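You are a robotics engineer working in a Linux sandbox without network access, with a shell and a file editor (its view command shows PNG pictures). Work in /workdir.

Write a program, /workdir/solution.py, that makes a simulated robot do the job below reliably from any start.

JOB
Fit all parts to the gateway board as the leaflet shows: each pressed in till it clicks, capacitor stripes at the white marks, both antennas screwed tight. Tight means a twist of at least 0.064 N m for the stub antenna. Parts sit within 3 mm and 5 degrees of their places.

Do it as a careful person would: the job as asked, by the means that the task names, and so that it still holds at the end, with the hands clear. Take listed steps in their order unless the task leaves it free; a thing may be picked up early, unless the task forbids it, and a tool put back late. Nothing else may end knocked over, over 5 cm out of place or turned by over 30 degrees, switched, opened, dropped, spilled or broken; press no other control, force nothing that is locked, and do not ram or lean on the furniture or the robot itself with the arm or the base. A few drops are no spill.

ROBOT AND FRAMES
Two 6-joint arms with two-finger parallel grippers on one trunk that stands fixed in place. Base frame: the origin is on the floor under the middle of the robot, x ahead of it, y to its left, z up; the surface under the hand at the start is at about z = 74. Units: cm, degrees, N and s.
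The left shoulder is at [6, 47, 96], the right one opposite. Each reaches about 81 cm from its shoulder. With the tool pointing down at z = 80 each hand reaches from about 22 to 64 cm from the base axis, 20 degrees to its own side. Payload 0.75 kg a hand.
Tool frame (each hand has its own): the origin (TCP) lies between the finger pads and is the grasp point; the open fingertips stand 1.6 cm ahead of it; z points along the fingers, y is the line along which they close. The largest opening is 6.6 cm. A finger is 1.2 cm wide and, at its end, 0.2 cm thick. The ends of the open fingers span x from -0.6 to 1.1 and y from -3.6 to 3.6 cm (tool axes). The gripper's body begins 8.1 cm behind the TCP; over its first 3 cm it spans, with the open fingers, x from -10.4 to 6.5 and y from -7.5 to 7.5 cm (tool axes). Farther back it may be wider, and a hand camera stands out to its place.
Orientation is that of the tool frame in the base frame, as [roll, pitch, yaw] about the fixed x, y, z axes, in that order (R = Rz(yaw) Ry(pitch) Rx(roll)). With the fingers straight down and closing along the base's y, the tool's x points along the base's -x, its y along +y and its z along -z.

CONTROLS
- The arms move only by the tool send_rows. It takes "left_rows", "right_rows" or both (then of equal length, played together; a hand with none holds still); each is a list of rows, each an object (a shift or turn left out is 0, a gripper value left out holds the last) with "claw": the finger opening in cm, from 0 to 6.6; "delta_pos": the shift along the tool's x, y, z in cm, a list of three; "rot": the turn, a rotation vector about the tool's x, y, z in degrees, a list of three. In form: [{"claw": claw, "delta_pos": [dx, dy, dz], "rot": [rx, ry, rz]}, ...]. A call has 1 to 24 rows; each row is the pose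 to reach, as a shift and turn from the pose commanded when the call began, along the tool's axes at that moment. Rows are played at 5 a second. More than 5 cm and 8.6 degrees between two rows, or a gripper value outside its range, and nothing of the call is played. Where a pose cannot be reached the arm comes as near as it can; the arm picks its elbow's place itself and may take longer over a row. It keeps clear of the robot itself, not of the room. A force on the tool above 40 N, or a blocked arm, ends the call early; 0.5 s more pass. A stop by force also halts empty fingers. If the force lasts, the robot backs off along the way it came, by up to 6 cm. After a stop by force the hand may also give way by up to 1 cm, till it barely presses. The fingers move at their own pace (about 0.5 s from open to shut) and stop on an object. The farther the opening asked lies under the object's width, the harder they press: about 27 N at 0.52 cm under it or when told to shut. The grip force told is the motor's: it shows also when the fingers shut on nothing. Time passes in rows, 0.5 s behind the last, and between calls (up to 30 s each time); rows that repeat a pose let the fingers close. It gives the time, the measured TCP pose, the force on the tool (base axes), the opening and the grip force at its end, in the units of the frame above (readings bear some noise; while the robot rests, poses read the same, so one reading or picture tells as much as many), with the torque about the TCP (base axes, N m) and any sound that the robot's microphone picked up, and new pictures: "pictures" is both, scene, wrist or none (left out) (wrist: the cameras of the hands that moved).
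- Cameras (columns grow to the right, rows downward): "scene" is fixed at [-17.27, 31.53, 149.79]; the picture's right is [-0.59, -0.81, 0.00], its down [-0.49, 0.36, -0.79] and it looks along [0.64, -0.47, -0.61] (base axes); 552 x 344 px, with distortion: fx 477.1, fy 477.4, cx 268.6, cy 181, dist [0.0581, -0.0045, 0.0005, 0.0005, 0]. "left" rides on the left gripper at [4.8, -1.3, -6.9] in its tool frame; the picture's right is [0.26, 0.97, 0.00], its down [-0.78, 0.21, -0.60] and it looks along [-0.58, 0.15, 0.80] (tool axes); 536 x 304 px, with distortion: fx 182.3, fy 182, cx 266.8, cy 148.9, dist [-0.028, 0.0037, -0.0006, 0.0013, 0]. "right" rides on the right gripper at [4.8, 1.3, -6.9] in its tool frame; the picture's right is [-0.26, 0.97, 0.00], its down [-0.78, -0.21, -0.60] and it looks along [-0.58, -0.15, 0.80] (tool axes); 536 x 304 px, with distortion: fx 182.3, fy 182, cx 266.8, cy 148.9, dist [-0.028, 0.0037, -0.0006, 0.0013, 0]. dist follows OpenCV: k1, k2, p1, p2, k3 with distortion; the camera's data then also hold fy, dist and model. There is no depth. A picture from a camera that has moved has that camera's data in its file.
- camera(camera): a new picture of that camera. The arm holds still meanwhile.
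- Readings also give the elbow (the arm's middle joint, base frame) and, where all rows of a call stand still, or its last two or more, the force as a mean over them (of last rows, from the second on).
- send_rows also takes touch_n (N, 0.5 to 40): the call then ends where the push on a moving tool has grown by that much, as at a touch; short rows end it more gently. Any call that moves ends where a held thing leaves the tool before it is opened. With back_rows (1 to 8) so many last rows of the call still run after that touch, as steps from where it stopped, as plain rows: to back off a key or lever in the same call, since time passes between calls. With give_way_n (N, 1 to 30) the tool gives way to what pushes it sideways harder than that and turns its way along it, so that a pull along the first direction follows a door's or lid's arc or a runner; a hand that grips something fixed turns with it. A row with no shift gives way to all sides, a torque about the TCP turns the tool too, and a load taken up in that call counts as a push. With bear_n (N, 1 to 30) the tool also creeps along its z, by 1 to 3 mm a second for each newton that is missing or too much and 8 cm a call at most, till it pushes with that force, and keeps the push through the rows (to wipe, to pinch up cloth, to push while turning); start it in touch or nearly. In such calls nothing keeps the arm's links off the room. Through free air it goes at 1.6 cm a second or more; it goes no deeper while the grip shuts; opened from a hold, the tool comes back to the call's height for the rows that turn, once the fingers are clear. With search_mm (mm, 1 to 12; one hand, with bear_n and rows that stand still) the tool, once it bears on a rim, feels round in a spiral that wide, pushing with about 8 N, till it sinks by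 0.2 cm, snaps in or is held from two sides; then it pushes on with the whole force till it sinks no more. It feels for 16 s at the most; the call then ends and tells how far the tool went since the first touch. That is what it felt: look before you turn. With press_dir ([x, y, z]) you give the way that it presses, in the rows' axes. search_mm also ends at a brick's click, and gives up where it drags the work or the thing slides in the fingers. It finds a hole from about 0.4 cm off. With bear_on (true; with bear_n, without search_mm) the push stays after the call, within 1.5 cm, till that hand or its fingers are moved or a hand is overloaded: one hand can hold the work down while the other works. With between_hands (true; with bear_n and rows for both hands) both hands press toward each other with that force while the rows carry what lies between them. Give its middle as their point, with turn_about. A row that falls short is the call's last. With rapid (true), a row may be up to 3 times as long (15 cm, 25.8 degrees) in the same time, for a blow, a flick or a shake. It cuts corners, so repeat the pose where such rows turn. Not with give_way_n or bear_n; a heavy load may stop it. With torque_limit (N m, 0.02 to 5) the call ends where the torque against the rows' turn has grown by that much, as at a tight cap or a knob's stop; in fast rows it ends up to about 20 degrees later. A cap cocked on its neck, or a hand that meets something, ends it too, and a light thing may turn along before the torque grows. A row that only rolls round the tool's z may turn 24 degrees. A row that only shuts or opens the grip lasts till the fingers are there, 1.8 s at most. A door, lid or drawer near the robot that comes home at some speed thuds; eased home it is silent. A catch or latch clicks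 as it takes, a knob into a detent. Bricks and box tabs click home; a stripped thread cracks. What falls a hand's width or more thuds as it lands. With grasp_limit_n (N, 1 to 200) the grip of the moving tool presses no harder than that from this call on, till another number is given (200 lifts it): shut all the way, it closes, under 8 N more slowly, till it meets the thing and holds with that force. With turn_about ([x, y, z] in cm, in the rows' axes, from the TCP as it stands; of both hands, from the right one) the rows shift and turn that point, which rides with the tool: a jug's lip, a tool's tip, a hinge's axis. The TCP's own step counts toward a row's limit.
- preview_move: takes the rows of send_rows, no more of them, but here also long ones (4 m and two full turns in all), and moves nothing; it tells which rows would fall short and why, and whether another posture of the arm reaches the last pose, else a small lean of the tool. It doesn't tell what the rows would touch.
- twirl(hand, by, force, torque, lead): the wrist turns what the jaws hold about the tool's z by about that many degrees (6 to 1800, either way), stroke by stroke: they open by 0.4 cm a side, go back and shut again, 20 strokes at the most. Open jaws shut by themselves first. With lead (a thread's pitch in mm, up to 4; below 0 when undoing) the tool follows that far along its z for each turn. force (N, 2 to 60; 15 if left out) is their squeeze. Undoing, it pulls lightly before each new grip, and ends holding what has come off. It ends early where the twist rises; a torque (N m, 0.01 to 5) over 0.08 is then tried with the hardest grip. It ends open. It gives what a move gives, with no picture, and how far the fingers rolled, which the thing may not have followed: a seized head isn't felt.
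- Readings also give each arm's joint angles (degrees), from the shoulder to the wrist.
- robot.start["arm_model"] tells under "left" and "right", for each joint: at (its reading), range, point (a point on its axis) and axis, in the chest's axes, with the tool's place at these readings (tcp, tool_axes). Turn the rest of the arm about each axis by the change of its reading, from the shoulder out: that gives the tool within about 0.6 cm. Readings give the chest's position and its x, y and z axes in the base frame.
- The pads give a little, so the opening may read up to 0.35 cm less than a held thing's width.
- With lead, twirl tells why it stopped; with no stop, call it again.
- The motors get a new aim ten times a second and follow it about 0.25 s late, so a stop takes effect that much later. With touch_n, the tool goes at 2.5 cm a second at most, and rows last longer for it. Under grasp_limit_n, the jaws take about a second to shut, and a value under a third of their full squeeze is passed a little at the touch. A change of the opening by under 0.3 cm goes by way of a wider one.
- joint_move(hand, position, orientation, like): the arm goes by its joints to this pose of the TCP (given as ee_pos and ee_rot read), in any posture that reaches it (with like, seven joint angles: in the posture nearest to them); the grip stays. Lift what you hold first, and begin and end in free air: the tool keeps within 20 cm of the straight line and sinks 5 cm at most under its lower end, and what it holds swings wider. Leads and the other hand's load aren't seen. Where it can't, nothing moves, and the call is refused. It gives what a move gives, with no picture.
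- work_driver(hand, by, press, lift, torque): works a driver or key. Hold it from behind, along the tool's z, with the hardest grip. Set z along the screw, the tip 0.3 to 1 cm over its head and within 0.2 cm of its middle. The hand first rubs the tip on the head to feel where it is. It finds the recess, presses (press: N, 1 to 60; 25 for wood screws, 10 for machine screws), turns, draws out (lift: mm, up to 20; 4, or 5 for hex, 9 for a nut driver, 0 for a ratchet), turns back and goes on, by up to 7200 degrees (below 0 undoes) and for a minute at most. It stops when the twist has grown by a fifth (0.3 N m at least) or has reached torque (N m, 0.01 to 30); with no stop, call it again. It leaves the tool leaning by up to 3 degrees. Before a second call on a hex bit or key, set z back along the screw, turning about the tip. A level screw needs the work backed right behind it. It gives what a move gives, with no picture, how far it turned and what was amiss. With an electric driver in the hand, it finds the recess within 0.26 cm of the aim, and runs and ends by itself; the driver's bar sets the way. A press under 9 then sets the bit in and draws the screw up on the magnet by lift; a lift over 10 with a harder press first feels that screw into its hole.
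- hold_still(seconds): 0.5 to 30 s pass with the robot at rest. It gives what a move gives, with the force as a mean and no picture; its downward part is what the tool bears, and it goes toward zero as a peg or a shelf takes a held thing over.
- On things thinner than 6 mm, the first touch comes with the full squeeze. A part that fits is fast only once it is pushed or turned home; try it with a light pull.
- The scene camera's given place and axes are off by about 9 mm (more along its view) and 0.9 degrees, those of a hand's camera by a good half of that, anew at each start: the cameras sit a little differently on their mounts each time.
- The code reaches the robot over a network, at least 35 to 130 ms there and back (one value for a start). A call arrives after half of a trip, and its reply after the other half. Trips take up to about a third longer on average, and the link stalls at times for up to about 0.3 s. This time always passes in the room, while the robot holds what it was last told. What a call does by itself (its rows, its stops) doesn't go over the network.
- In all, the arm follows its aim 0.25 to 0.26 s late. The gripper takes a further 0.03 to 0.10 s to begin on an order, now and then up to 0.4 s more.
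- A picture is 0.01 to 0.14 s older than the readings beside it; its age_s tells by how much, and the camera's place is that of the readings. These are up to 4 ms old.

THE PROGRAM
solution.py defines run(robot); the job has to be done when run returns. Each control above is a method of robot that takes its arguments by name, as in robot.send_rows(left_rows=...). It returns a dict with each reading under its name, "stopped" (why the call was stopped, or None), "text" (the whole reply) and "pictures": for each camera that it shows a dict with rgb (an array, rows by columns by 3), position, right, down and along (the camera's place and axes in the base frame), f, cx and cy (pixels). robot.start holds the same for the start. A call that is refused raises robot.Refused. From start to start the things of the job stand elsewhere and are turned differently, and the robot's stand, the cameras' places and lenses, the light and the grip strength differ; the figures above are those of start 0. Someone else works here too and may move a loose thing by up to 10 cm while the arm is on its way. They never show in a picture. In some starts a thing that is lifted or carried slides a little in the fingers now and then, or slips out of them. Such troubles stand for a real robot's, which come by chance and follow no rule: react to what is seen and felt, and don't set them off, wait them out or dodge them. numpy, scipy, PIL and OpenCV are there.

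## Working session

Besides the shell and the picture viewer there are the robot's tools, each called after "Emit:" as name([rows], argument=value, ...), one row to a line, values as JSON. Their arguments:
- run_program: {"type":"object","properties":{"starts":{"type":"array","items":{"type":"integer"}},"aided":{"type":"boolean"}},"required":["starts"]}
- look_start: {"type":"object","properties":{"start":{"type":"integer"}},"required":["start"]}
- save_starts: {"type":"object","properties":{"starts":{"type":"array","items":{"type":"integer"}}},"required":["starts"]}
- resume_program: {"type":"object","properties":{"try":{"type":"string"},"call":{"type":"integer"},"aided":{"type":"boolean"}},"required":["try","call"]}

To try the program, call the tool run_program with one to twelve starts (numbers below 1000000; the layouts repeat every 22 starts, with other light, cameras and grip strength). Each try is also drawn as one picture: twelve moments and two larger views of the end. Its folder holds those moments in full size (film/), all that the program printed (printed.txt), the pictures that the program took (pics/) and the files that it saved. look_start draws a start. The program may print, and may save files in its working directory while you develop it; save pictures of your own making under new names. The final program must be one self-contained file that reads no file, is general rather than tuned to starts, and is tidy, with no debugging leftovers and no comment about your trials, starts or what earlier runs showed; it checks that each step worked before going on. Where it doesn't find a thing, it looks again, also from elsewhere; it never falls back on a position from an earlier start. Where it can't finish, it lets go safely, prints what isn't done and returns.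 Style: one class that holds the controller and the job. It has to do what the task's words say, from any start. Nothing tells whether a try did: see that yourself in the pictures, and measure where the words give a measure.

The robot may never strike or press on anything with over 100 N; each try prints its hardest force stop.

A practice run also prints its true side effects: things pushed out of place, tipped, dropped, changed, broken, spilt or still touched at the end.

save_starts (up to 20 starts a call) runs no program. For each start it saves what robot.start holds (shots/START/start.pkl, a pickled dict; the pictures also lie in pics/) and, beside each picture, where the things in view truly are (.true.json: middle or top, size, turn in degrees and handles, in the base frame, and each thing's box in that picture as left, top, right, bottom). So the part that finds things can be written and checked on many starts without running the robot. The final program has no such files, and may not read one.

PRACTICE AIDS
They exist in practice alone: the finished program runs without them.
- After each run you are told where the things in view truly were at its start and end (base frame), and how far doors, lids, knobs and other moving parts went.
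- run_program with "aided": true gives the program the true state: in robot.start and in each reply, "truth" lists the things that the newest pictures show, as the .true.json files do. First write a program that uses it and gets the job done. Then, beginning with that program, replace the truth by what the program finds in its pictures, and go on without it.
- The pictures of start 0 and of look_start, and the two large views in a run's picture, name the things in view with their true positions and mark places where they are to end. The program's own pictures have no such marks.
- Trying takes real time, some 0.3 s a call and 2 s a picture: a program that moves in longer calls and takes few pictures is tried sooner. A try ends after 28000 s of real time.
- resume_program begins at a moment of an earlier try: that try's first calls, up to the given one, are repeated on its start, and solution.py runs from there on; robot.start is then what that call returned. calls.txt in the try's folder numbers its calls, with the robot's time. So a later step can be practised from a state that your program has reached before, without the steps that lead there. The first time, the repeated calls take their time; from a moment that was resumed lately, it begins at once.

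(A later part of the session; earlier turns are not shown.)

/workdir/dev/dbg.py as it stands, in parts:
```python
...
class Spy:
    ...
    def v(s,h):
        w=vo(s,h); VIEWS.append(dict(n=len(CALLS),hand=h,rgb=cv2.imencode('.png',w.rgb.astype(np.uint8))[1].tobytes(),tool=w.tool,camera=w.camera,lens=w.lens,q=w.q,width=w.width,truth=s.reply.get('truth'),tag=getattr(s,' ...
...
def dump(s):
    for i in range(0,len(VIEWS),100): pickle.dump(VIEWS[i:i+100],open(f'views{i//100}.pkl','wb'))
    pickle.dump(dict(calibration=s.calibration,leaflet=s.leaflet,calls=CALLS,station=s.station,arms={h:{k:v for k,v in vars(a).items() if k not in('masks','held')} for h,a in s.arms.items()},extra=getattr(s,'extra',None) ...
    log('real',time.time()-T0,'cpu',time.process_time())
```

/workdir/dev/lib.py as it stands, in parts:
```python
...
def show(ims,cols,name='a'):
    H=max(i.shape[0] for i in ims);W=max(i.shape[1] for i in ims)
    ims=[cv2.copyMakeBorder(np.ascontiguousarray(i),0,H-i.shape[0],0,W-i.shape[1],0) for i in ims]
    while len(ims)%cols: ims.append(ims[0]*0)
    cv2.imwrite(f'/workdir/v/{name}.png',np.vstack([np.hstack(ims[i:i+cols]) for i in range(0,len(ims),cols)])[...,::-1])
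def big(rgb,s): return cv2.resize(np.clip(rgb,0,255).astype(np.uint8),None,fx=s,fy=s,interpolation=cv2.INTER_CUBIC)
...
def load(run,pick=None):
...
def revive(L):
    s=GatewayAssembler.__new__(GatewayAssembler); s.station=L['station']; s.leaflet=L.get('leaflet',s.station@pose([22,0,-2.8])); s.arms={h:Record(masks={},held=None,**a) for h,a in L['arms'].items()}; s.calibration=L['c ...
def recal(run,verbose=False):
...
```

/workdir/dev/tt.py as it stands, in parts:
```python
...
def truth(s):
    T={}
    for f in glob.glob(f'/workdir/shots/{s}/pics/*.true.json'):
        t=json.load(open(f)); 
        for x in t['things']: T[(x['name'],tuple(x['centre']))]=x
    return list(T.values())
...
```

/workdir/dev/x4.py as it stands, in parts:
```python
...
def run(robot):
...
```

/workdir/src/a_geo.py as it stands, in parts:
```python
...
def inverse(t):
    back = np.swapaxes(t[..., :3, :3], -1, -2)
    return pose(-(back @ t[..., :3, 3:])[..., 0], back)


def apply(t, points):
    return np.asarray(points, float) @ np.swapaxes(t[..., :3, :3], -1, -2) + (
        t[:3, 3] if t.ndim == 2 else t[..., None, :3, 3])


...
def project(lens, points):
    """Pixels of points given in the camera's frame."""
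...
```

```bash
cd /workdir; cat dev/lib.py dev/dbg.py dev/x4.py dev/phys0.py dev/x3.py; ls runs; du -sh runs
```

```text
import os,glob; os.environ['OPENBLAS_NUM_THREADS']='1'
exec(''.join(open(f).read() for f in sorted(glob.glob('/workdir/src/[a-y]_*.py'))))
import pickle,json,time
from scipy.optimize import least_squares
np.set_printoptions(precision=3,suppress=True,linewidth=170)
def show(ims,cols,name='a'):
    H=max(i.shape[0] for i in ims);W=max(i.shape[1] for i in ims)
    ims=[cv2.copyMakeBorder(np.ascontiguousarray(i),0,H-i.shape[0],0,W-i.shape[1],0) for i in ims]
    while len(ims)%cols: ims.append(ims[0]*0)
    cv2.imwrite(f'/workdir/v/{name}.png',np.vstack([np.hstack(ims[i:i+cols]) for i in range(0,len(ims),cols)])[...,::-1])
def big(rgb,s): return cv2.resize(np.clip(rgb,0,255).astype(np.uint8),None,fx=s,fy=s,interpolation=cv2.INTER_CUBIC)
def dots(im,uv,s,c=(255,0,0),r=1,o=(0,0)):
    for u in np.reshape(uv,(-1,2)): cv2.circle(im,tuple((((u-o+.5)*s-.5)*16).round().astype(int).tolist()),int(r*16),c,-1,cv2.LINE_AA,4)
def wire(im,lens,T,body,s,c=(255,0,0),o=(0,0),vis=True):
    eye=inverse(T)[:3,3]; f=body.planes[:,:3]@eye+body.planes[:,3]>0
    for (a,b),sd in zip(body.lines,body.sides):
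        if vis and not f[sd].any(): continue
        if f[sd].all() and body.planes[sd[0],:3]@body.planes[sd[1],:3]>.9: continue
        P=apply(T,np.linspace(a,b,12)); P=P[(P[:,2]>.5)&(np.abs(P[:,:2]).max(1)<2.5*P[:,2])]
        if len(P)>1: cv2.polylines(im,[(((project(lens,P)-o+.5)*s-.5)*16).round().astype(np.int32)],False,c,1,cv2.LINE_AA,4)
def load(run,pick=None):
    L=pickle.load(open(f'/workdir/runs/{run}/log.pkl','rb')); V=[]; masks={}
    if 'views' not in L: L['views']=[d for f in sorted(glob.glob(f'/workdir/runs/{run}/views*.pkl')) for d in pickle.load(open(f,'rb'))]
    for d in (L['views'] if pick is None else [L['views'][i] for i in pick]):
        a=L['arms'][d['hand']]; v=Record(**d)
        if isinstance(v.rgb,bytes): v.rgb=cv2.imdecode(np.frombuffer(v.rgb,np.uint8),1)
        v.rgb=v.rgb.astype(np.float32)
        v.tool=(a['base'] if 'base' in a else pose(a['shift']))@forward(v.hand,v.q+a['offsets']); v.camera=v.tool@a['mount']; k=(v.hand,round(v.width,1))
        if k not in masks: masks[k]=finger_distance(v.lens,v.rgb.shape,a['mount'],k[1])
        v.finger_distance=masks[k]; V.append(v)
    return L,V
def orthos(V,z,x0,x1,y0,y1,res,frame=np.eye(4)):
    X,Y=np.meshgrid(np.arange(x1,x0,-1/res),np.arange(y1,y0,-1/res),indexing='ij'); P=apply(frame,np.stack([X,Y,X*0+z],-1)); best=X*0; out=np.zeros(X.shape+(3,))
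    for v in V:
        l=apply(inverse(v.camera),P); uv=project(v.lens,l); d=P-v.camera[:3,3]; w=np.abs(d[...,2])/np.linalg.norm(d,axis=-1)**3*in_picture(v.rgb,uv,1)*(l[...,2]>1)*(sample(v.finger_distance,uv)>1)
        m=w>best; out[m]=sample(v.rgb,uv)[m]; best[m]=w[m]
    return out.clip(0,255).astype(np.uint8)
def revive(L):
    s=GatewayAssembler.__new__(GatewayAssembler); s.station=L['station']; s.leaflet=L.get('leaflet',s.station@pose([22,0,-2.8])); s.arms={h:Record(masks={},held=None,**a) for h,a in L['arms'].items()}; s.calibration=L['calibration']; s.rng=np.random.default_rng(0); return s
def recal(run,verbose=False):
    L,V=load(run); s=revive(L)
    for a in s.arms.values(): a.board_fits=[]
    for v in V:
        if v.tag=='cal':
            s.place_view(v); f=measure_board(v,inverse(s.station)@v.camera,(.3,.3,.3,.7,.7,.7),s.board_blockers(v),s.rng)
            if verbose: print(v.hand,f.found,f.tried,np.sqrt(np.diag(np.linalg.inv(f.information+1e-6*np.eye(6)))))
            if f.found>=50 and f.found>=.6*f.tried: s.arms[v.hand].board_fits.append(Record(q=v.q,camera=f.camera,weight=weight_root(f.information,(.03,)*3+(.08,)*3)))
    s.calibrate()
    for v in V: s.place_view(v)
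    return s,V
# ---- development harness
import pickle,time,sys,traceback
np.set_printoptions(precision=2,suppress=True,linewidth=200)
LOGF=open('log.txt','w'); VIEWS=[]; CALLS=[]; T0=time.time()
def log(*a): print(*a,file=LOGF,flush=True)
def extra(text): return ' | '.join(l for l in text.split('\n') if not l.startswith(('left_','right_','chest','clock','left joints','right joints','truth')))[:300]
class Spy:
    def __init__(s,r): s._r=r; s.start=r.start; s.Refused=r.Refused; s.n=0; s.truth=r.start.get('truth')
    def __getattr__(s,name):
        f=getattr(s._r,name)
        def g(**k):
            r=f(**k); s.n+=1
            if r.get('truth'): s.truth=r['truth']
            CALLS.append((name,k,{a:b for a,b in r.items() if a not in('pictures','truth')}))
            return r
        return g
def hook(A):
    take=A.take; vo=A.view_of
    def t(s,r):
        take(s,r)
        if CALLS:
            n,k,_=CALLS[-1]; h=k.get('hand') or ('left' if 'left_rows' in k else 'right'); a=s.arms[h]; T=s.tool(h)
            if s.station is not None: T=inverse(s.station)@T
            o={x:y for x,y in k.items() if x not in('hand','left_rows','right_rows','position','orientation','like')}
            log(f"  #{len(CALLS)} t{r['clock']} {n[:4]}{len(k.get(h+'_rows',''))} {h[0]}",T[:3,3],'z',T[:3,2],'F',a.force.round(0),'w',a.width,r[h+'_finger_force'],o or '',extra(r['text']))
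        return r
    def v(s,h):
        w=vo(s,h); VIEWS.append(dict(n=len(CALLS),hand=h,rgb=cv2.imencode('.png',w.rgb.astype(np.uint8))[1].tobytes(),tool=w.tool,camera=w.camera,lens=w.lens,q=w.q,width=w.width,truth=s.reply.get('truth'),tag=getattr(s,'tag',''))); return w
    A.take=t; A.view_of=v
hook(GatewayAssembler)
def dump(s):
    for i in range(0,len(VIEWS),100): pickle.dump(VIEWS[i:i+100],open(f'views{i//100}.pkl','wb'))
    pickle.dump(dict(calibration=s.calibration,leaflet=s.leaflet,calls=CALLS,station=s.station,arms={h:{k:v for k,v in vars(a).items() if k not in('masks','held')} for h,a in s.arms.items()},extra=getattr(s,'extra',None)),open('log.pkl','wb'))
    log('real',time.time()-T0,'cpu',time.process_time())
def part_obstacles(s,without):
    o=[placed(rod(2.5,(-2.3,3.6),at=(-4.4,y),sides=8),s.station) for y in (21.25,-34.85) if without is None or np.linalg.norm(apply(s.station,[-4.4,y,0])[:2]-without[:2])>2]
    for t in s.known:
        if without is not None and np.linalg.norm(t['centre']-without)<1: continue
        o.append(placed(rod(max(t['size'])+1,(74,t['foot_top_z'][1]),at=t['centre'][:2],sides=8),np.eye(4)))
    return o
GatewayAssembler.part_obstacles=part_obstacles
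def note(s):
    for t in s.robot.truth:
        if 'ant' not in t['name'] and not any(k['name']==t['name'] and np.linalg.norm(np.array(k['centre'])-t['centre'])<.5 for k in s.known): s.known.append(t)
def run(robot):
    s=GatewayAssembler(Spy(robot)); s.known=[]; note(s)
    try:
        s.locate_station(); log('station',s.station[:3,3],s.leaflet[:3,3]); s.tag='cal'
        s.calibrate_arm('right',[(0,0,1.5),(0,-3,1.5),(0,4,1.5),(0,-8,1.5),(-3,8,1.5),(3,-3,1.5),(-3,0,1.5),(3,8,1.5)]); log(len(s.arms['right'].board_fits),s.station[:3,3],s.calibration[18:],time.process_time())
        s.calibrate_arm('left',[(0,14,1),(0,12,1),(0,10,1),(0,14,1),(2,20,0),(2,30,0)]); log(len(s.arms['left'].board_fits),s.station[:3,3],s.calibration[:18],time.process_time())
        log('misfit',s.misfit[39:].reshape(-1,6)); s.tag='sweep'
        vo=s.view_of
        def v2(h):
            w=vo(h); note(s); return w
        s.view_of=v2
        V=s.sweep(s.bench_spots(),28); log('sweep',len(V),len(s.known),time.process_time())
        todo=[(t['name'],np.array(t['centre'])) for t in s.known]+[('antenna',apply(s.station,[-4.4,y,.6])) for y in (21.25,-34.85)]
        for n,c in sorted(todo,key=lambda t:t[1][1]):
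            s.tag=(n,c); seen=[]; hands=HANDS
            for i in range(2):
                def dislike(sights,q):
                    if not seen: return .5*np.abs(slant(sights)-25)
                    return np.maximum(slant(sights)-48,0)-np.minimum(np.degrees(np.arccos(np.clip(sights@seen[0],-1,1))),50)
                try:
                    h,q=s.viewpoint(hands,c,(12.5,14,16,19),dislike,c); v=s.look_from(h,q); seen.append(unit(c-v.camera[:3,3])); hands=[h]
                except Trouble as e: log('TROUBLE',n,c,e)
    except Exception: log(traceback.format_exc())
    dump(s)
TRUE0=pose([53.0,-25.0,76.8])
def tilted(yaw,lean): return about(EZ,yaw)@about(EY,-lean)@DOWN
def goto(s,h,T):
    q=s.posture(h,T)
    if q is None: log('skip',h,T[:3,3]); return False
    s.travel(h,q); return True
def preset(s,d):
    s.station=np.array(d['station'])
    for h in HANDS:
        for k in ('offsets','base','mount','lag'): setattr(s.arms[h],k,np.array(d[h][k]))
def mine(s,p): return apply(s.station@inverse(TRUE0),p)
def tr(s,name,near):
    c=[dict(t,centre=mine(s,t['centre']),yaw=t['yaw']+turn_vector(s.station[:3,:3])[2]) for t in s.robot.truth if t['name']==name]; t=min(c,key=lambda t:np.linalg.norm(np.array(t['centre'][:2])-near[:2])); return t
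def inhand(s,h,name):
    T=s.tool(h); t=tr(s,name,T[:3,3]); log('TRUTH',name,'in tool',apply(inverse(T),t['centre']),'in board',apply(inverse(s.station),t['centre']),'yaw',t['yaw'],'tilt',t['tilt']); return t
def lookat(s,h,p,R,dist=12):
    T=pose(np.array(p)-R@(s.arms[h].mount[:3,3]+dist*unit(np.array([-.42,-.11,1]))),R)
    try:
        if goto(s,h,T): return s.look(h)
    except Trouble as e: log('trouble',e)
def run(robot):
    s=GatewayAssembler(Spy(robot)); preset(s,CAL); h='right'; a=s.arms[h]; s.extra=[]
    try:
        goto(s,'left',pose([25,45,100],DOWN))
        for yaw,lean in ((-44,0),(-44,30),(-44,-30),(46,30),(46,-30)):
            R=tilted(yaw,lean); G=pose(np.array([40,-83,74.3])-R@[.35,0,1.55],R); log('press',yaw,lean)
            if not goto(s,h,shifted(G,7*EZ)): continue
            s.glide(h,shifted(G,2*EZ),claw=0); s.glide(h,G,.6); c=a.command
            d=0; step=.25
            while d>-.6:
                r=s.send(h,[shifted(c,-d*EZ)]*2); s.extra.append((yaw,lean,d,a.q.copy(),joints_near(h,a.command,a.q),r['right_wrist_force'],r['right_ft_torque']))
                if r['stopped']: break
                if a.force[2]>24 or d>2.9: step=-.25
                d+=step
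            s.glide(h,shifted(G,7*EZ),free=False)
        s.grip(h,6.6)
        for p in ((7,-21.5),(7,-28),(1,-21.5),(1,-35),(1,-42),(-5,-21.5),(-5,-42),(-9,-14.5)):
            s.tag=str(p)
            for yaw,lean in ((0,0),(90,0)):
                lookat(s,h,apply(s.station,[*p,-1.5]),tilted(yaw,lean),13)
        s.tag='ant'
        for yaw,lean in ((0,-15),(90,-15),(180,-15),(-90,-15)): lookat(s,h,apply(s.station,[-4.4,-35.5,0]),tilted(yaw,lean),15)
        for n,p in (('fuse',(55.2,-55.4,74.7)),('cap',(33.8,-40.4,75.1)),('card',(65.9,-59.2,74.8)),('can',(39.7,-47.1,74.6)),('plug',(46.3,-75.4,75.2)),('relay',(29.4,-61.6,75.7)),('sink',(27.8,-9.3,75))):
            s.tag=n
            for yaw,lean in ((0,0),(90,-10),(170,-20),(-90,-10)): lookat(s,h,mine(s,p),tilted(yaw,lean),12)
    except Exception: log(traceback.format_exc())
    dump(s)
002_start1
003_start1
003_start6
003_start8
004_start1
004_start4
004_start6
004_start8
005_start12
005_start6
005_start8
006_start0
006_start12
006_start13
007_start0
008_start0
009_start0
010_start0
011_start13
011_start3
012_start13
012_start3
013_start0
013_start1
013_start14
013_start2
013_start7
013_start9
563M	runs
```

View /workdir/start0/pics/000_scene.png

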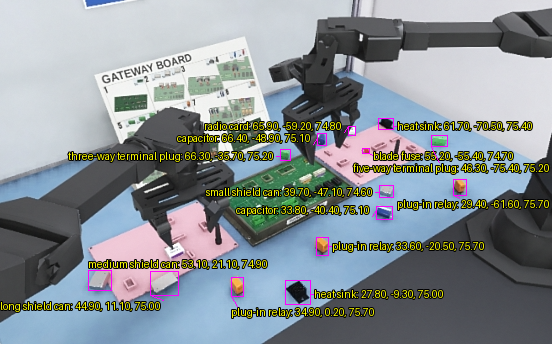

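```bash
cd /workdir; cat > dev/t20.py <<'E'
from lib import *
L,V=load('013_start1')
print(len(V),[ (i,v.tag if isinstance(v.tag,str) else v.tag[0]) for i,v in enumerate(V)])
print(V[20].truth[0])
show([big(v.rgb,1) for v in V if v.tag=='sweep'][:12],3)
E
cd dev; python t20.py
```

```text
69 [(0, 'cal'), (1, 'cal'), (2, 'cal'), (3, 'cal'), (4, 'cal'), (5, 'cal'), (6, 'cal'), (7, 'cal'), (8, 'cal'), (9, 'cal'), (10, 'cal'), (11, 'cal'), (12, 'cal'), (13, 'cal'), (14, 'sweep'), (15, 'sweep'), (16, 'sweep'), (17, 'sweep'), (18, 'sweep'), (19, 'sweep'), (20, 'sweep'), (21, 'sweep'), (22, 'sweep'), (23, 'sweep'), (24, 'sweep'), (25, 'sweep'), (26, 'sweep'), (27, 'sweep'), (28, 'sweep'), (29, 'sweep'), (30, 'sweep'), (31, 'small shield can'), (32, 'small shield can'), (33, 'antenna'), (34, 'antenna'), (35, 'three-way terminal plug'), (36, 'three-way terminal plug'), (37, 'radio card'), (38, 'radio card'), (39, 'capacitor'), (40, 'capacitor'), (41, 'heat sink'), (42, 'heat sink'), (43, 'capacitor'), (44, 'capacitor'), (45, 'plug-in relay'), (46, 'plug-in relay'), (47, 'five-way terminal plug'), (48, 'five-way terminal plug'), (49, 'blade fuse'), (50, 'blade fuse'), (51, 'blade fuse'), (52, 'blade fuse'), (53, 'antenna'), (54, 'antenna'), (55, 'plug-in relay'), (56, 'plug-in relay'), (57, 'plug-in relay'), (58, 'plug-in relay'), (59, 'radio card'), (60, 'radio card'), (61, 'heat sink'), (62, 'heat sink'), (63, 'long shield can'), (64, 'long shield can'), (65, 'four-way terminal plug'), (66, 'four-way terminal plug'), (67, 'medium shield can'), (68, 'medium shield can')]
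{'name': 'medium shield can', 'centre': [49.6, 20.3, 74.6], 'size': [3.7, 2.9, 1.2], 'yaw': -151.0, 'tilt': 0, 'foot_top_z': [74.0, 75.2]}
```

View /workdir/v/a.png

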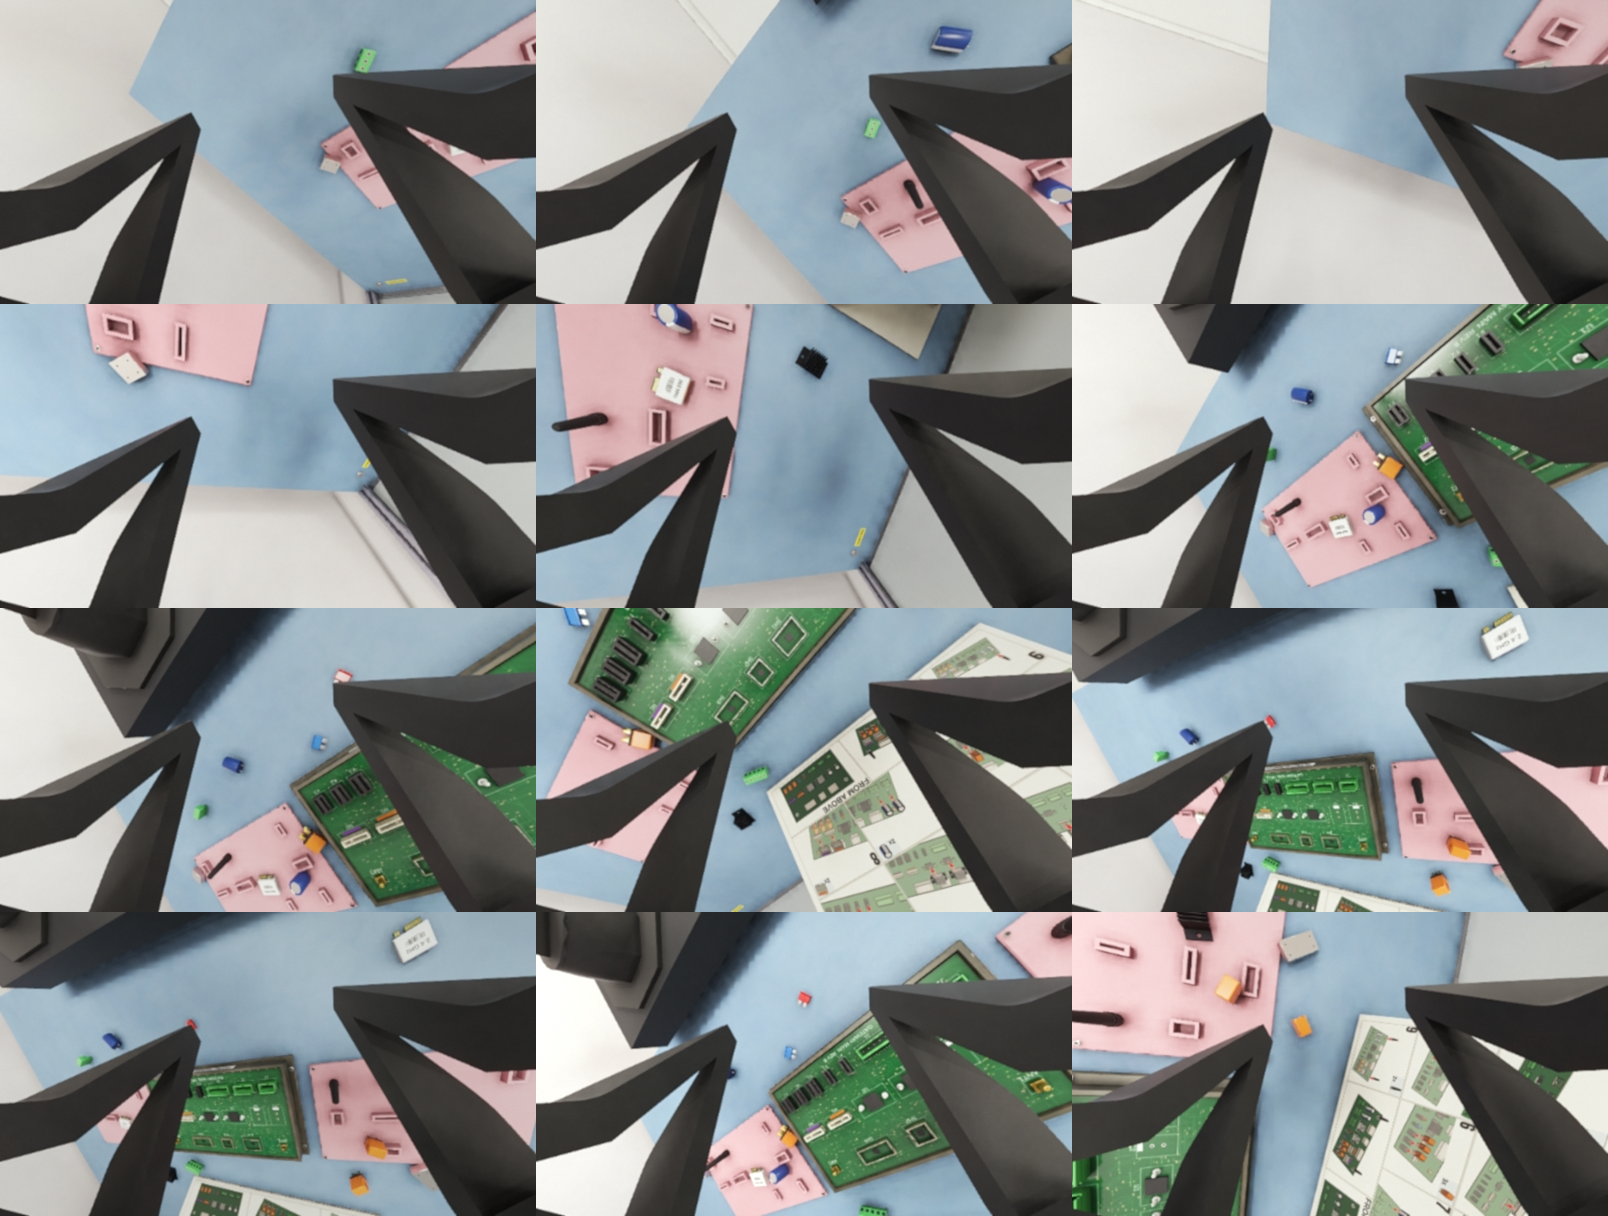

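```bash
cd /workdir; cat > dev/ds.py <<'E'
from lib import *
RUNS=['013_start0','013_start1','013_start2','013_start7','013_start9','013_start14','012_start3','012_start13']
def get(run):
    if run.startswith('012'): return recal(run)
    L,V=load(run); return revive(L),V
def crop(v,c,half=3.2,size=260):
    l=apply(inverse(v.camera),c); uv=project(v.lens,l); s=size/(2*half*v.lens[0]/l[2]); o=uv-size/2/s
    M=np.array([[s,0,-(o[0]-.5)*s-.5],[0,s,-(o[1]-.5)*s-.5]])
    return cv2.warpAffine(np.clip(v.rgb,0,255).astype(np.uint8),M,(size,size),flags=cv2.INTER_CUBIC),s,o
E
cat > dev/t21.py <<'E'
from ds import *
out={}
for r in RUNS:
    s,V=get(r)
    for v in V:
        if not isinstance(v.tag,str): out.setdefault(v.tag[0],[]).append(crop(v,v.tag[1],2.8 if 'fuse' not in v.tag[0] else 2,200)[0])
pickle.dump(out,open('crops.pkl','wb'))
print({k:len(v) for k,v in out.items()})
show(out['blade fuse'],8,'a'); show(out['radio card'],8,'b'); show(out['capacitor'],8,'c')
E
cd dev; python t21.py
```

```text
{'five-way terminal plug': 16, 'heat sink': 32, 'plug-in relay': 48, 'antenna': 32, 'radio card': 24, 'blade fuse': 32, 'capacitor': 32, 'small shield can': 16, 'three-way terminal plug': 16, 'four-way terminal plug': 16, 'long shield can': 16, 'medium shield can': 16}
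```

View /workdir/v/a.png

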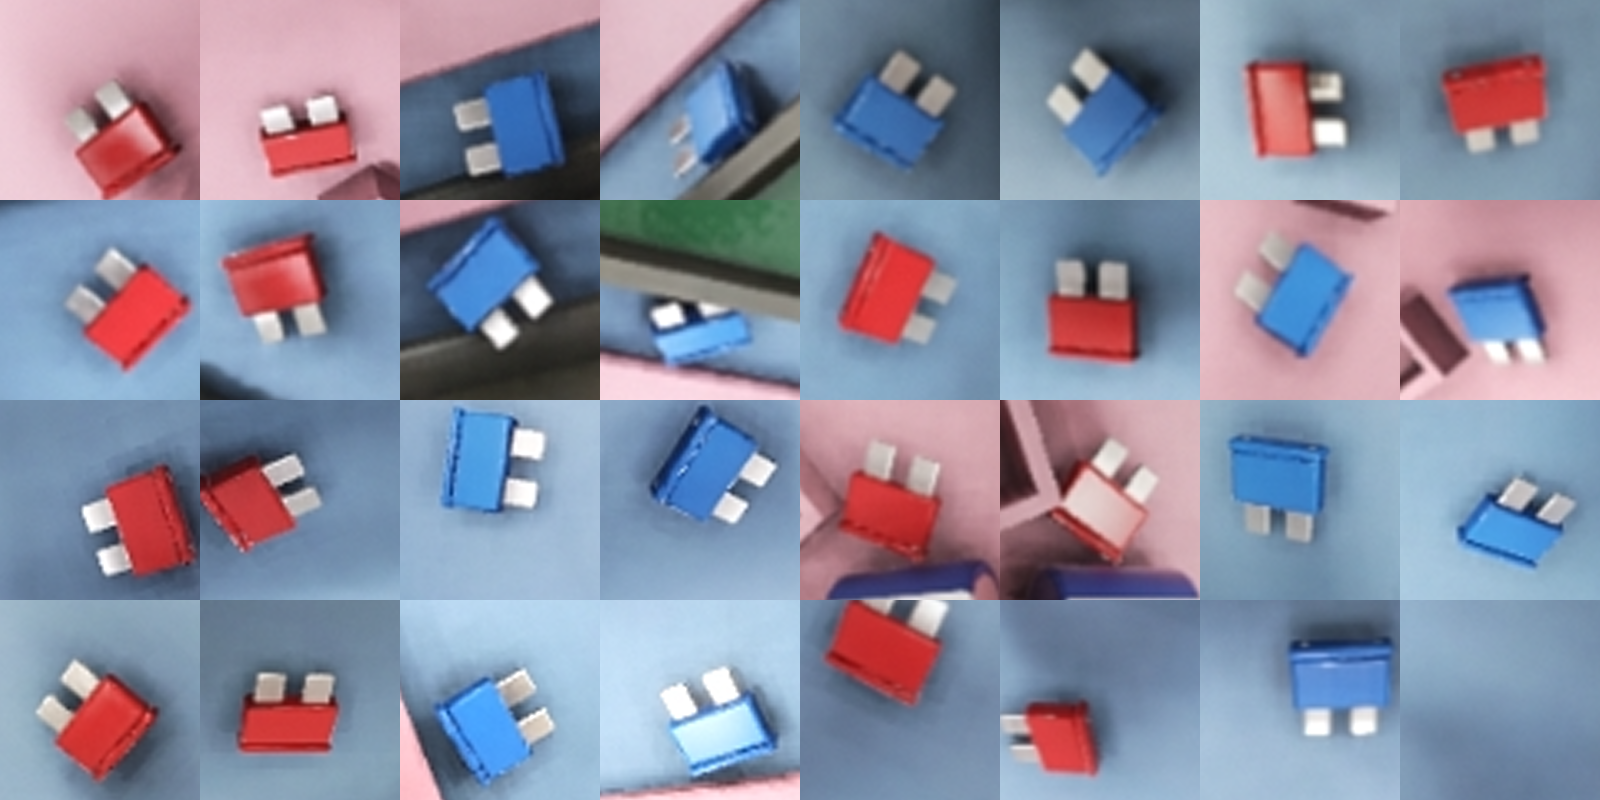

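View /workdir/v/b.png

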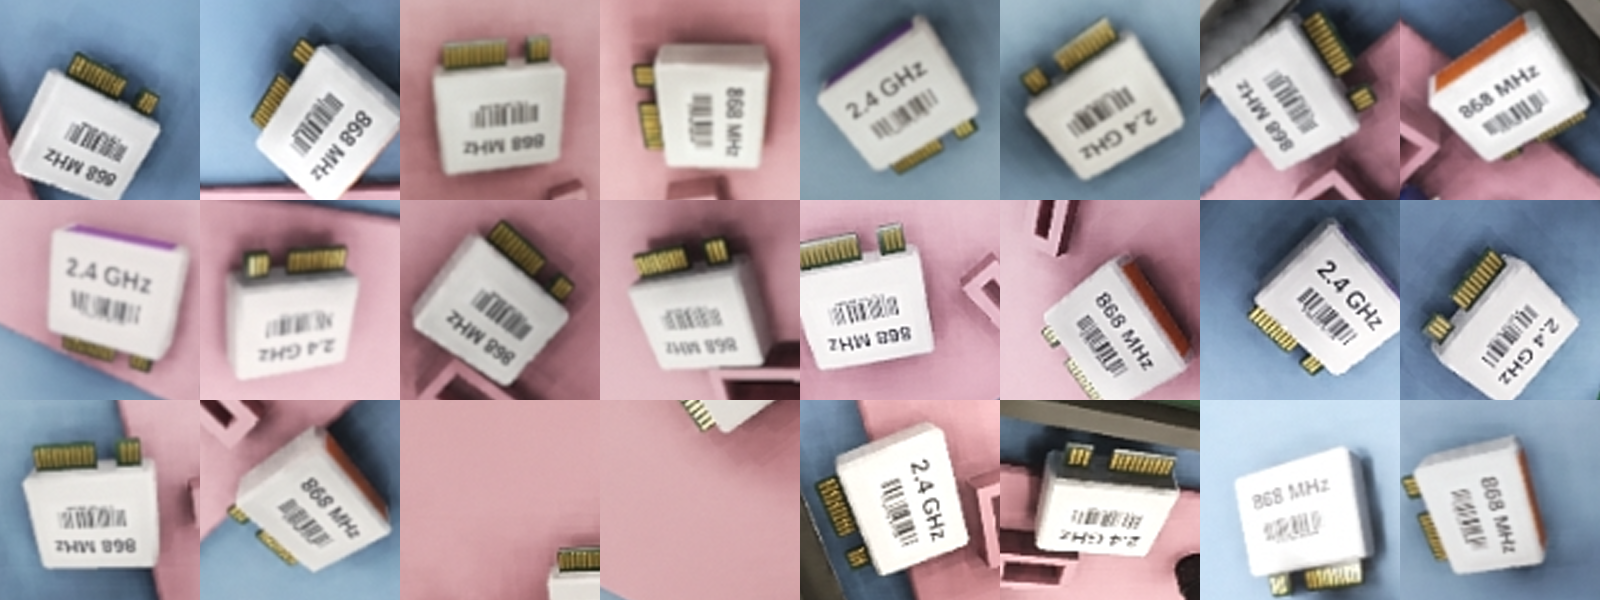

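View /workdir/v/c.png

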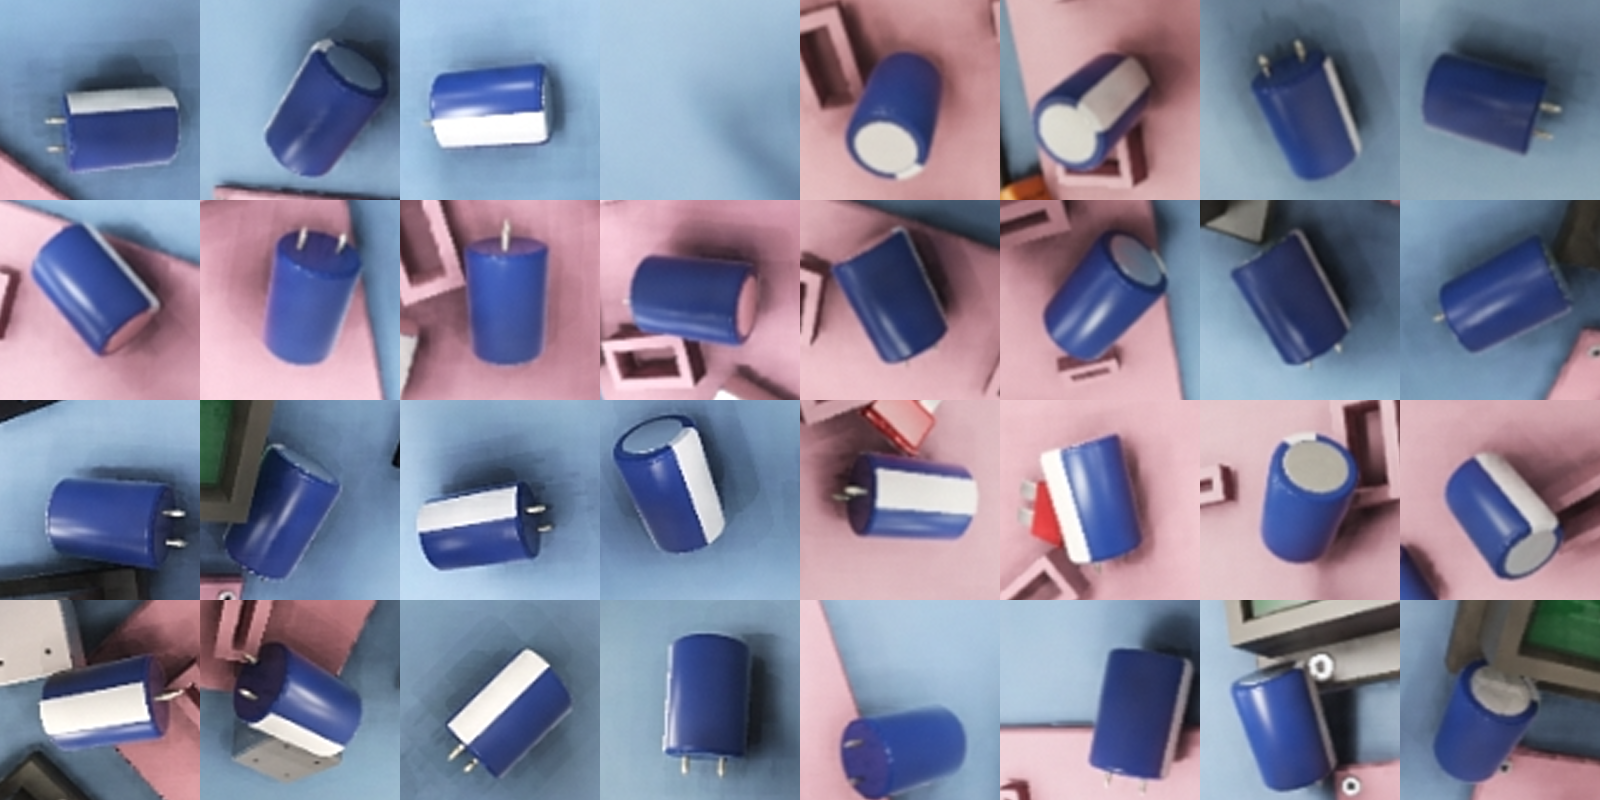

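```bash
cd /workdir/dev; cat > t22.py <<'E'
from lib import *
out=pickle.load(open('crops.pkl','rb'))
show(out['five-way terminal plug'][:16]+out['three-way terminal plug'][:16],8,'a'); show(out['plug-in relay'][:32],8,'b'); show(out['heat sink'][:16]+out['long shield can'][:8]+out['small shield can'][:8],8,'c')
E
python t22.py
```

```text
(no output)
```

View /workdir/v/a.png

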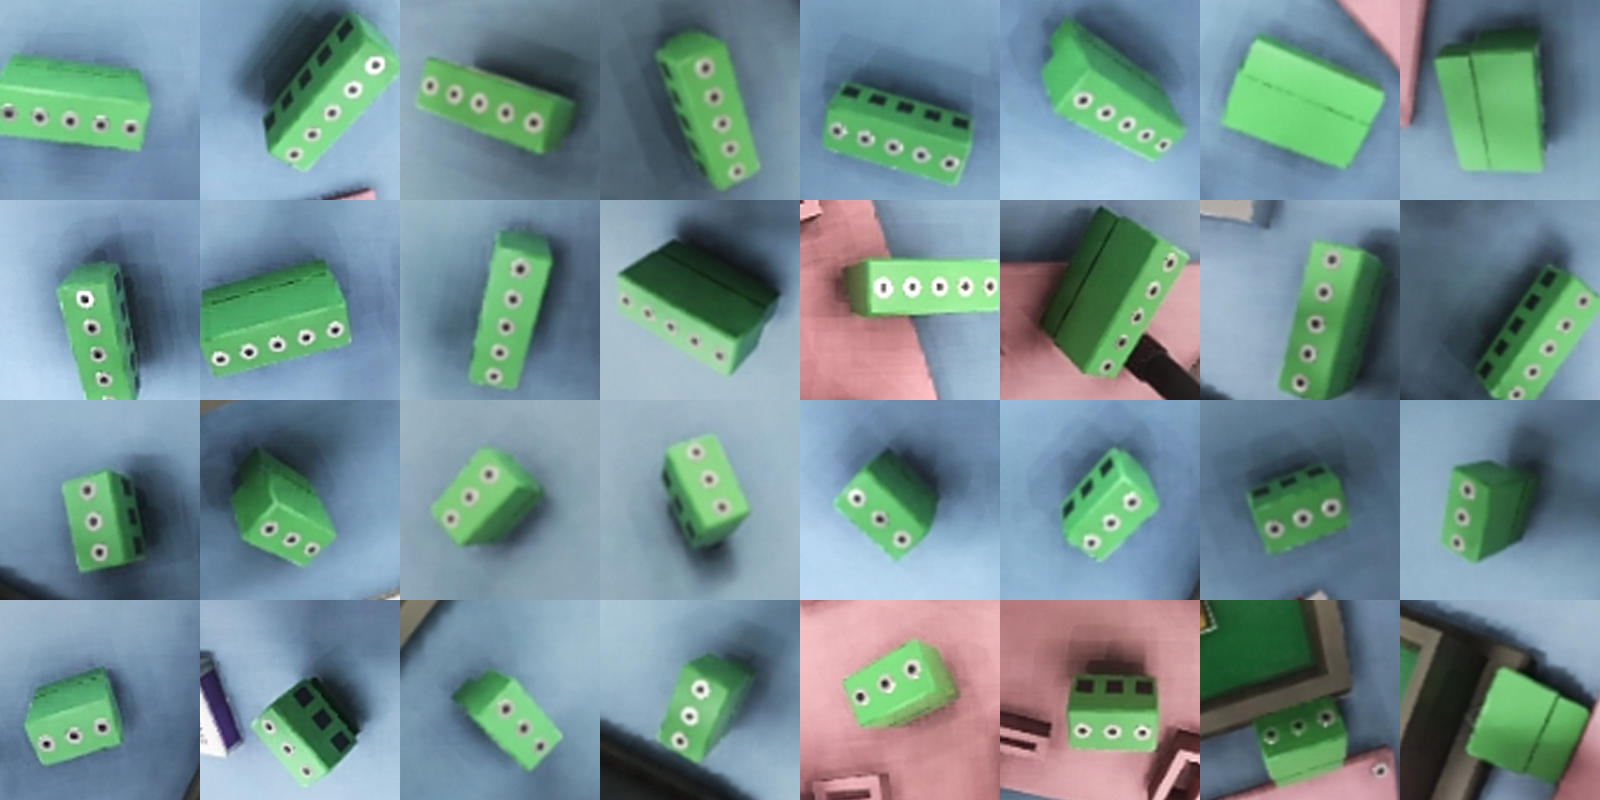

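View /workdir/v/b.png

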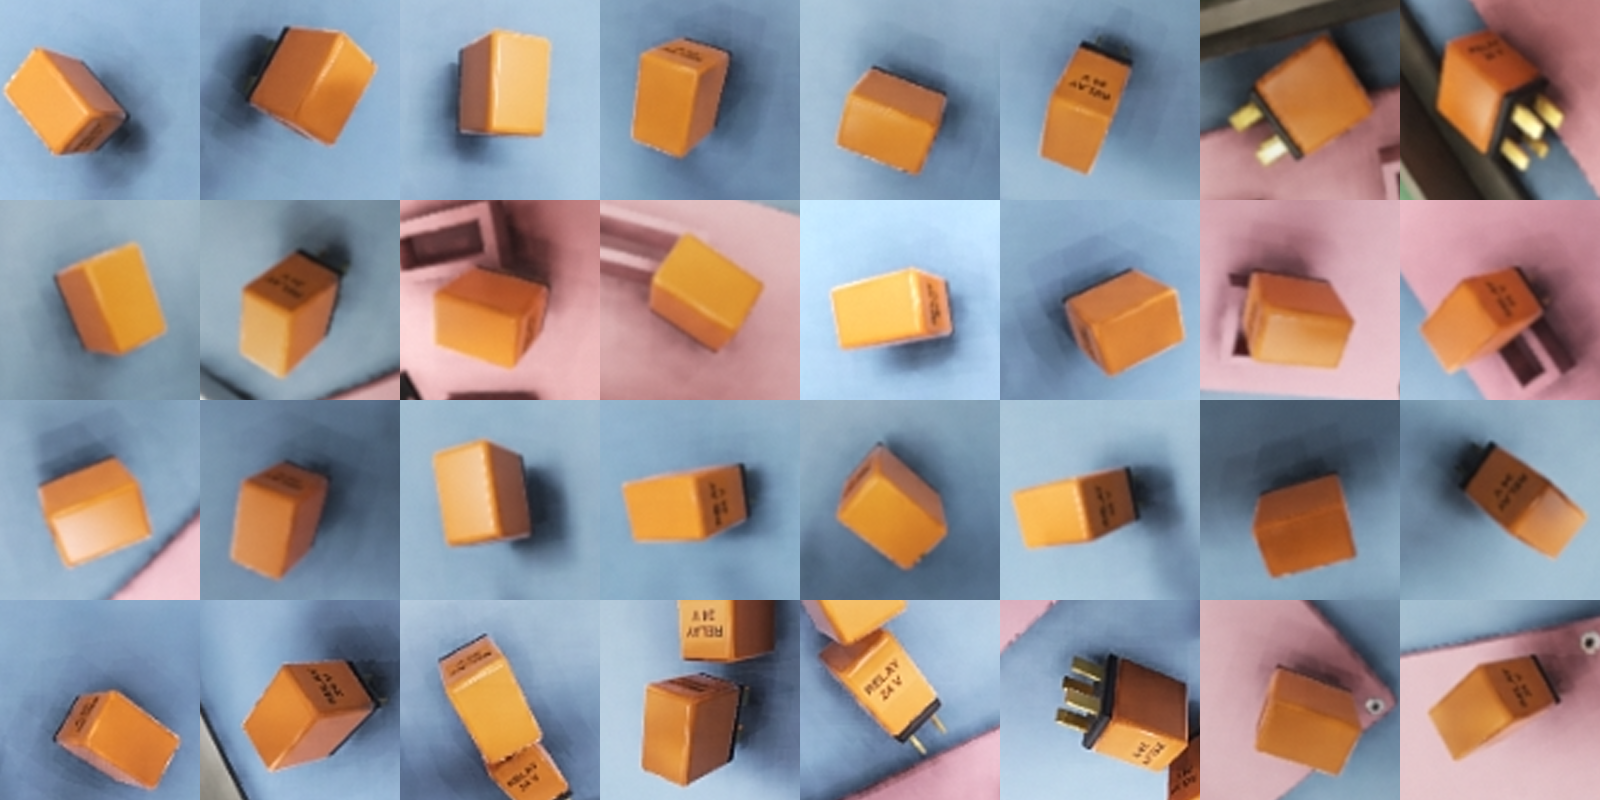

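View /workdir/v/c.png

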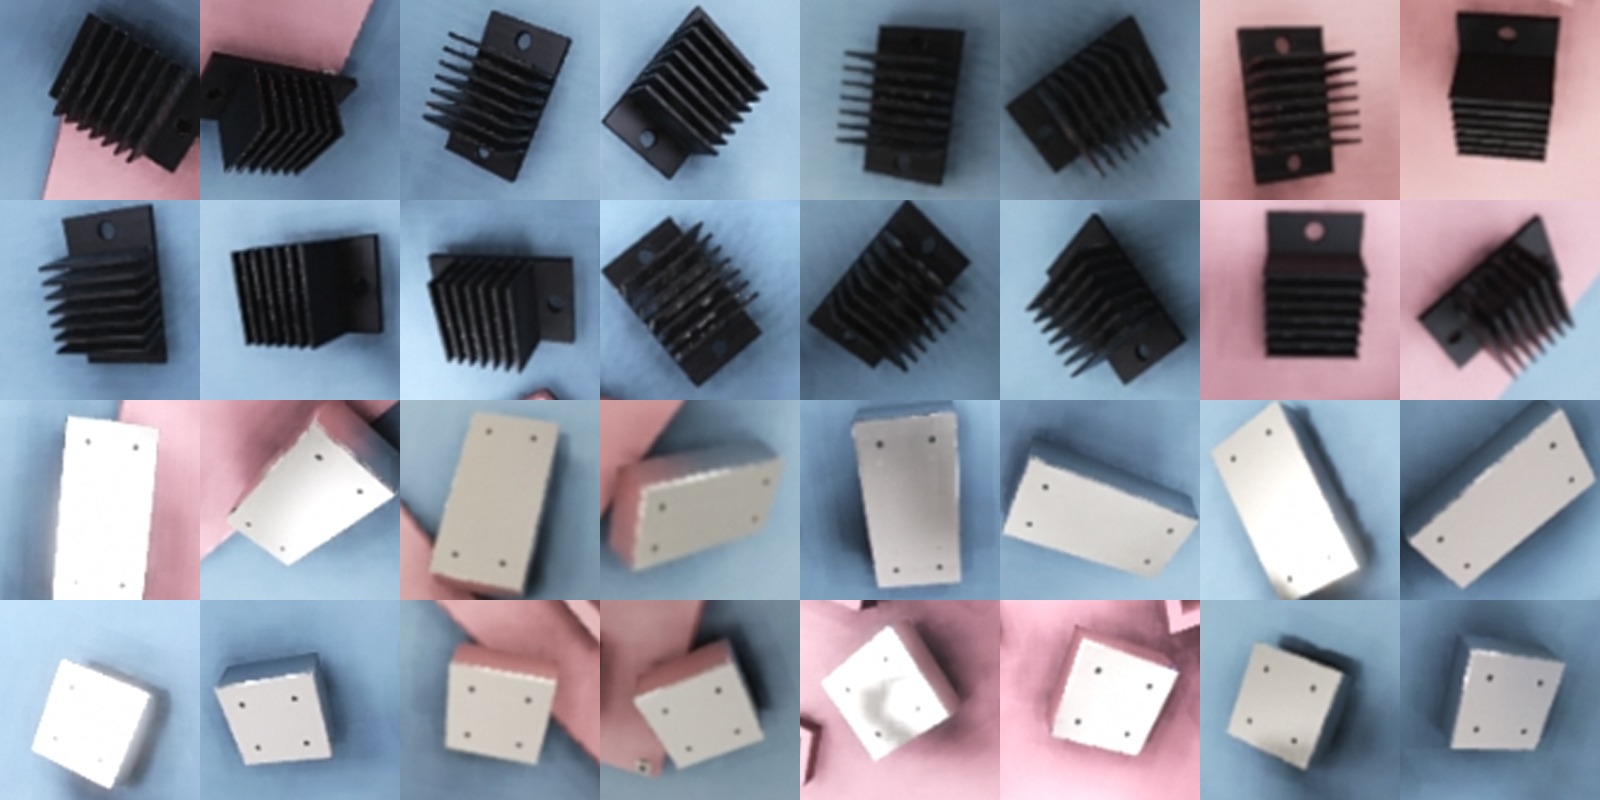

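```bash
cd /workdir/dev; cat tt.py; cat > t23.py <<'E'
from lib import *
from tt import truth
st={}
for s in range(20):
    for t in truth(s):
        st.setdefault(t['name'],[]).append(int(t['tilt']))
for k,v in st.items(): print(k,len(v),sorted(v))
E
python t23.py; cat t7.py; ls ../shots/0
```

```text
import json,glob,numpy as np
def truth(s):
    T={}
    for f in glob.glob(f'/workdir/shots/{s}/pics/*.true.json'):
        t=json.load(open(f)); 
        for x in t['things']: T[(x['name'],tuple(x['centre']))]=x
    return list(T.values())
if __name__=='__main__':
    print(json.load(open('/workdir/shots/0/pics/000_scene.true.json')).keys())
    for s in range(20):
        T=truth(s)
        print(s,len(T),[(t['name'][:4],t['centre'],t['yaw'],t['tilt']) for t in T if 'ant' in t['name']],[(t['tilt'],t['centre'][2],t['foot_top_z']) for t in T if 'capa' in t['name']])
    print({t['name']:t['size'] for s in range(20) for t in truth(s)})
medium shield can 20 [0, 0, 0, 0, 0, 0, 0, 0, 0, 0, 0, 0, 0, 0, 0, 0, 0, 0, 9, 11]
small shield can 20 [0, 0, 0, 0, 0, 0, 0, 0, 0, 0, 0, 0, 0, 0, 0, 0, 0, 0, 12, 12]
long shield can 20 [0, 0, 0, 0, 0, 0, 0, 0, 0, 0, 0, 0, 0, 0, 0, 0, 0, 0, 6, 18]
heat sink 40 [0, 0, 0, 0, 0, 0, 0, 0, 0, 0, 0, 0, 0, 0, 0, 0, 0, 0, 0, 0, 0, 0, 0, 0, 0, 0, 0, 0, 0, 0, 0, 0, 0, 0, 0, 7, 8, 8, 9, 16]
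blade fuse 40 [86, 87, 87, 87, 87, 87, 87, 87, 87, 87, 87, 87, 87, 87, 87, 87, 87, 87, 87, 87, 87, 87, 87, 87, 87, 87, 87, 87, 87, 87, 87, 87, 87, 87, 87, 87, 89, 102, 113, 114]
three-way terminal plug 20 [0, 0, 0, 0, 0, 0, 0, 0, 0, 0, 0, 0, 0, 0, 0, 0, 0, 0, 0, 51]
four-way terminal plug 20 [0, 0, 0, 0, 0, 0, 0, 0, 0, 0, 0, 0, 0, 0, 0, 0, 0, 0, 16, 90]
five-way terminal plug 20 [0, 0, 0, 0, 0, 0, 0, 0, 0, 0, 0, 0, 0, 0, 0, 0, 0, 0, 12, 90]
plug-in relay 60 [0, 0, 0, 0, 0, 0, 0, 0, 0, 0, 0, 0, 0, 0, 0, 0, 0, 0, 0, 0, 0, 0, 0, 0, 0, 0, 0, 0, 0, 0, 0, 0, 0, 0, 0, 0, 0, 0, 0, 0, 0, 0, 0, 0, 0, 0, 0, 0, 0, 0, 0, 3, 5, 8, 90, 90, 90, 90, 90, 95]
capacitor 40 [0, 0, 11, 11, 15, 47, 65, 90, 90, 90, 90, 90, 90, 90, 90, 90, 90, 90, 90, 90, 90, 90, 90, 90, 90, 90, 90, 90, 90, 90, 90, 90, 90, 90, 90, 90, 90, 90, 95, 107]
radio card 20 [80, 85, 87, 88, 89, 90, 90, 90, 90, 90, 90, 90, 90, 90, 90, 90, 90, 90, 91, 100]
from lib import *
import sys
L=pickle.load(open(f'../runs/{sys.argv[1]}/log.pkl','rb'))
s=GatewayAssembler.__new__(GatewayAssembler); s.station=L['station']; s.arms={h:Record(**a) for h,a in L['arms'].items()}; s.calibration=np.zeros(36)
s.arms['left'].board_fits=[]
if len(sys.argv)>2: s.arms['right'].board_fits=s.arms['right'].board_fits[:int(sys.argv[2])]
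s.calibrate(); s.calibrate(); a=s.arms['right']; print(len(a.board_fits),s.station[:3,3],turn_vector(s.station[:3,:3]),s.calibration[18:],np.sqrt(np.mean(s.misfit[41:]**2)),file=sys.stderr)
print('CAL=',{'station':s.station.tolist(),**{h:{k:getattr(a,k).tolist() for k in('offsets','base','mount','lag')} for h,a in s.arms.items()}})
pics
start.pkl
```

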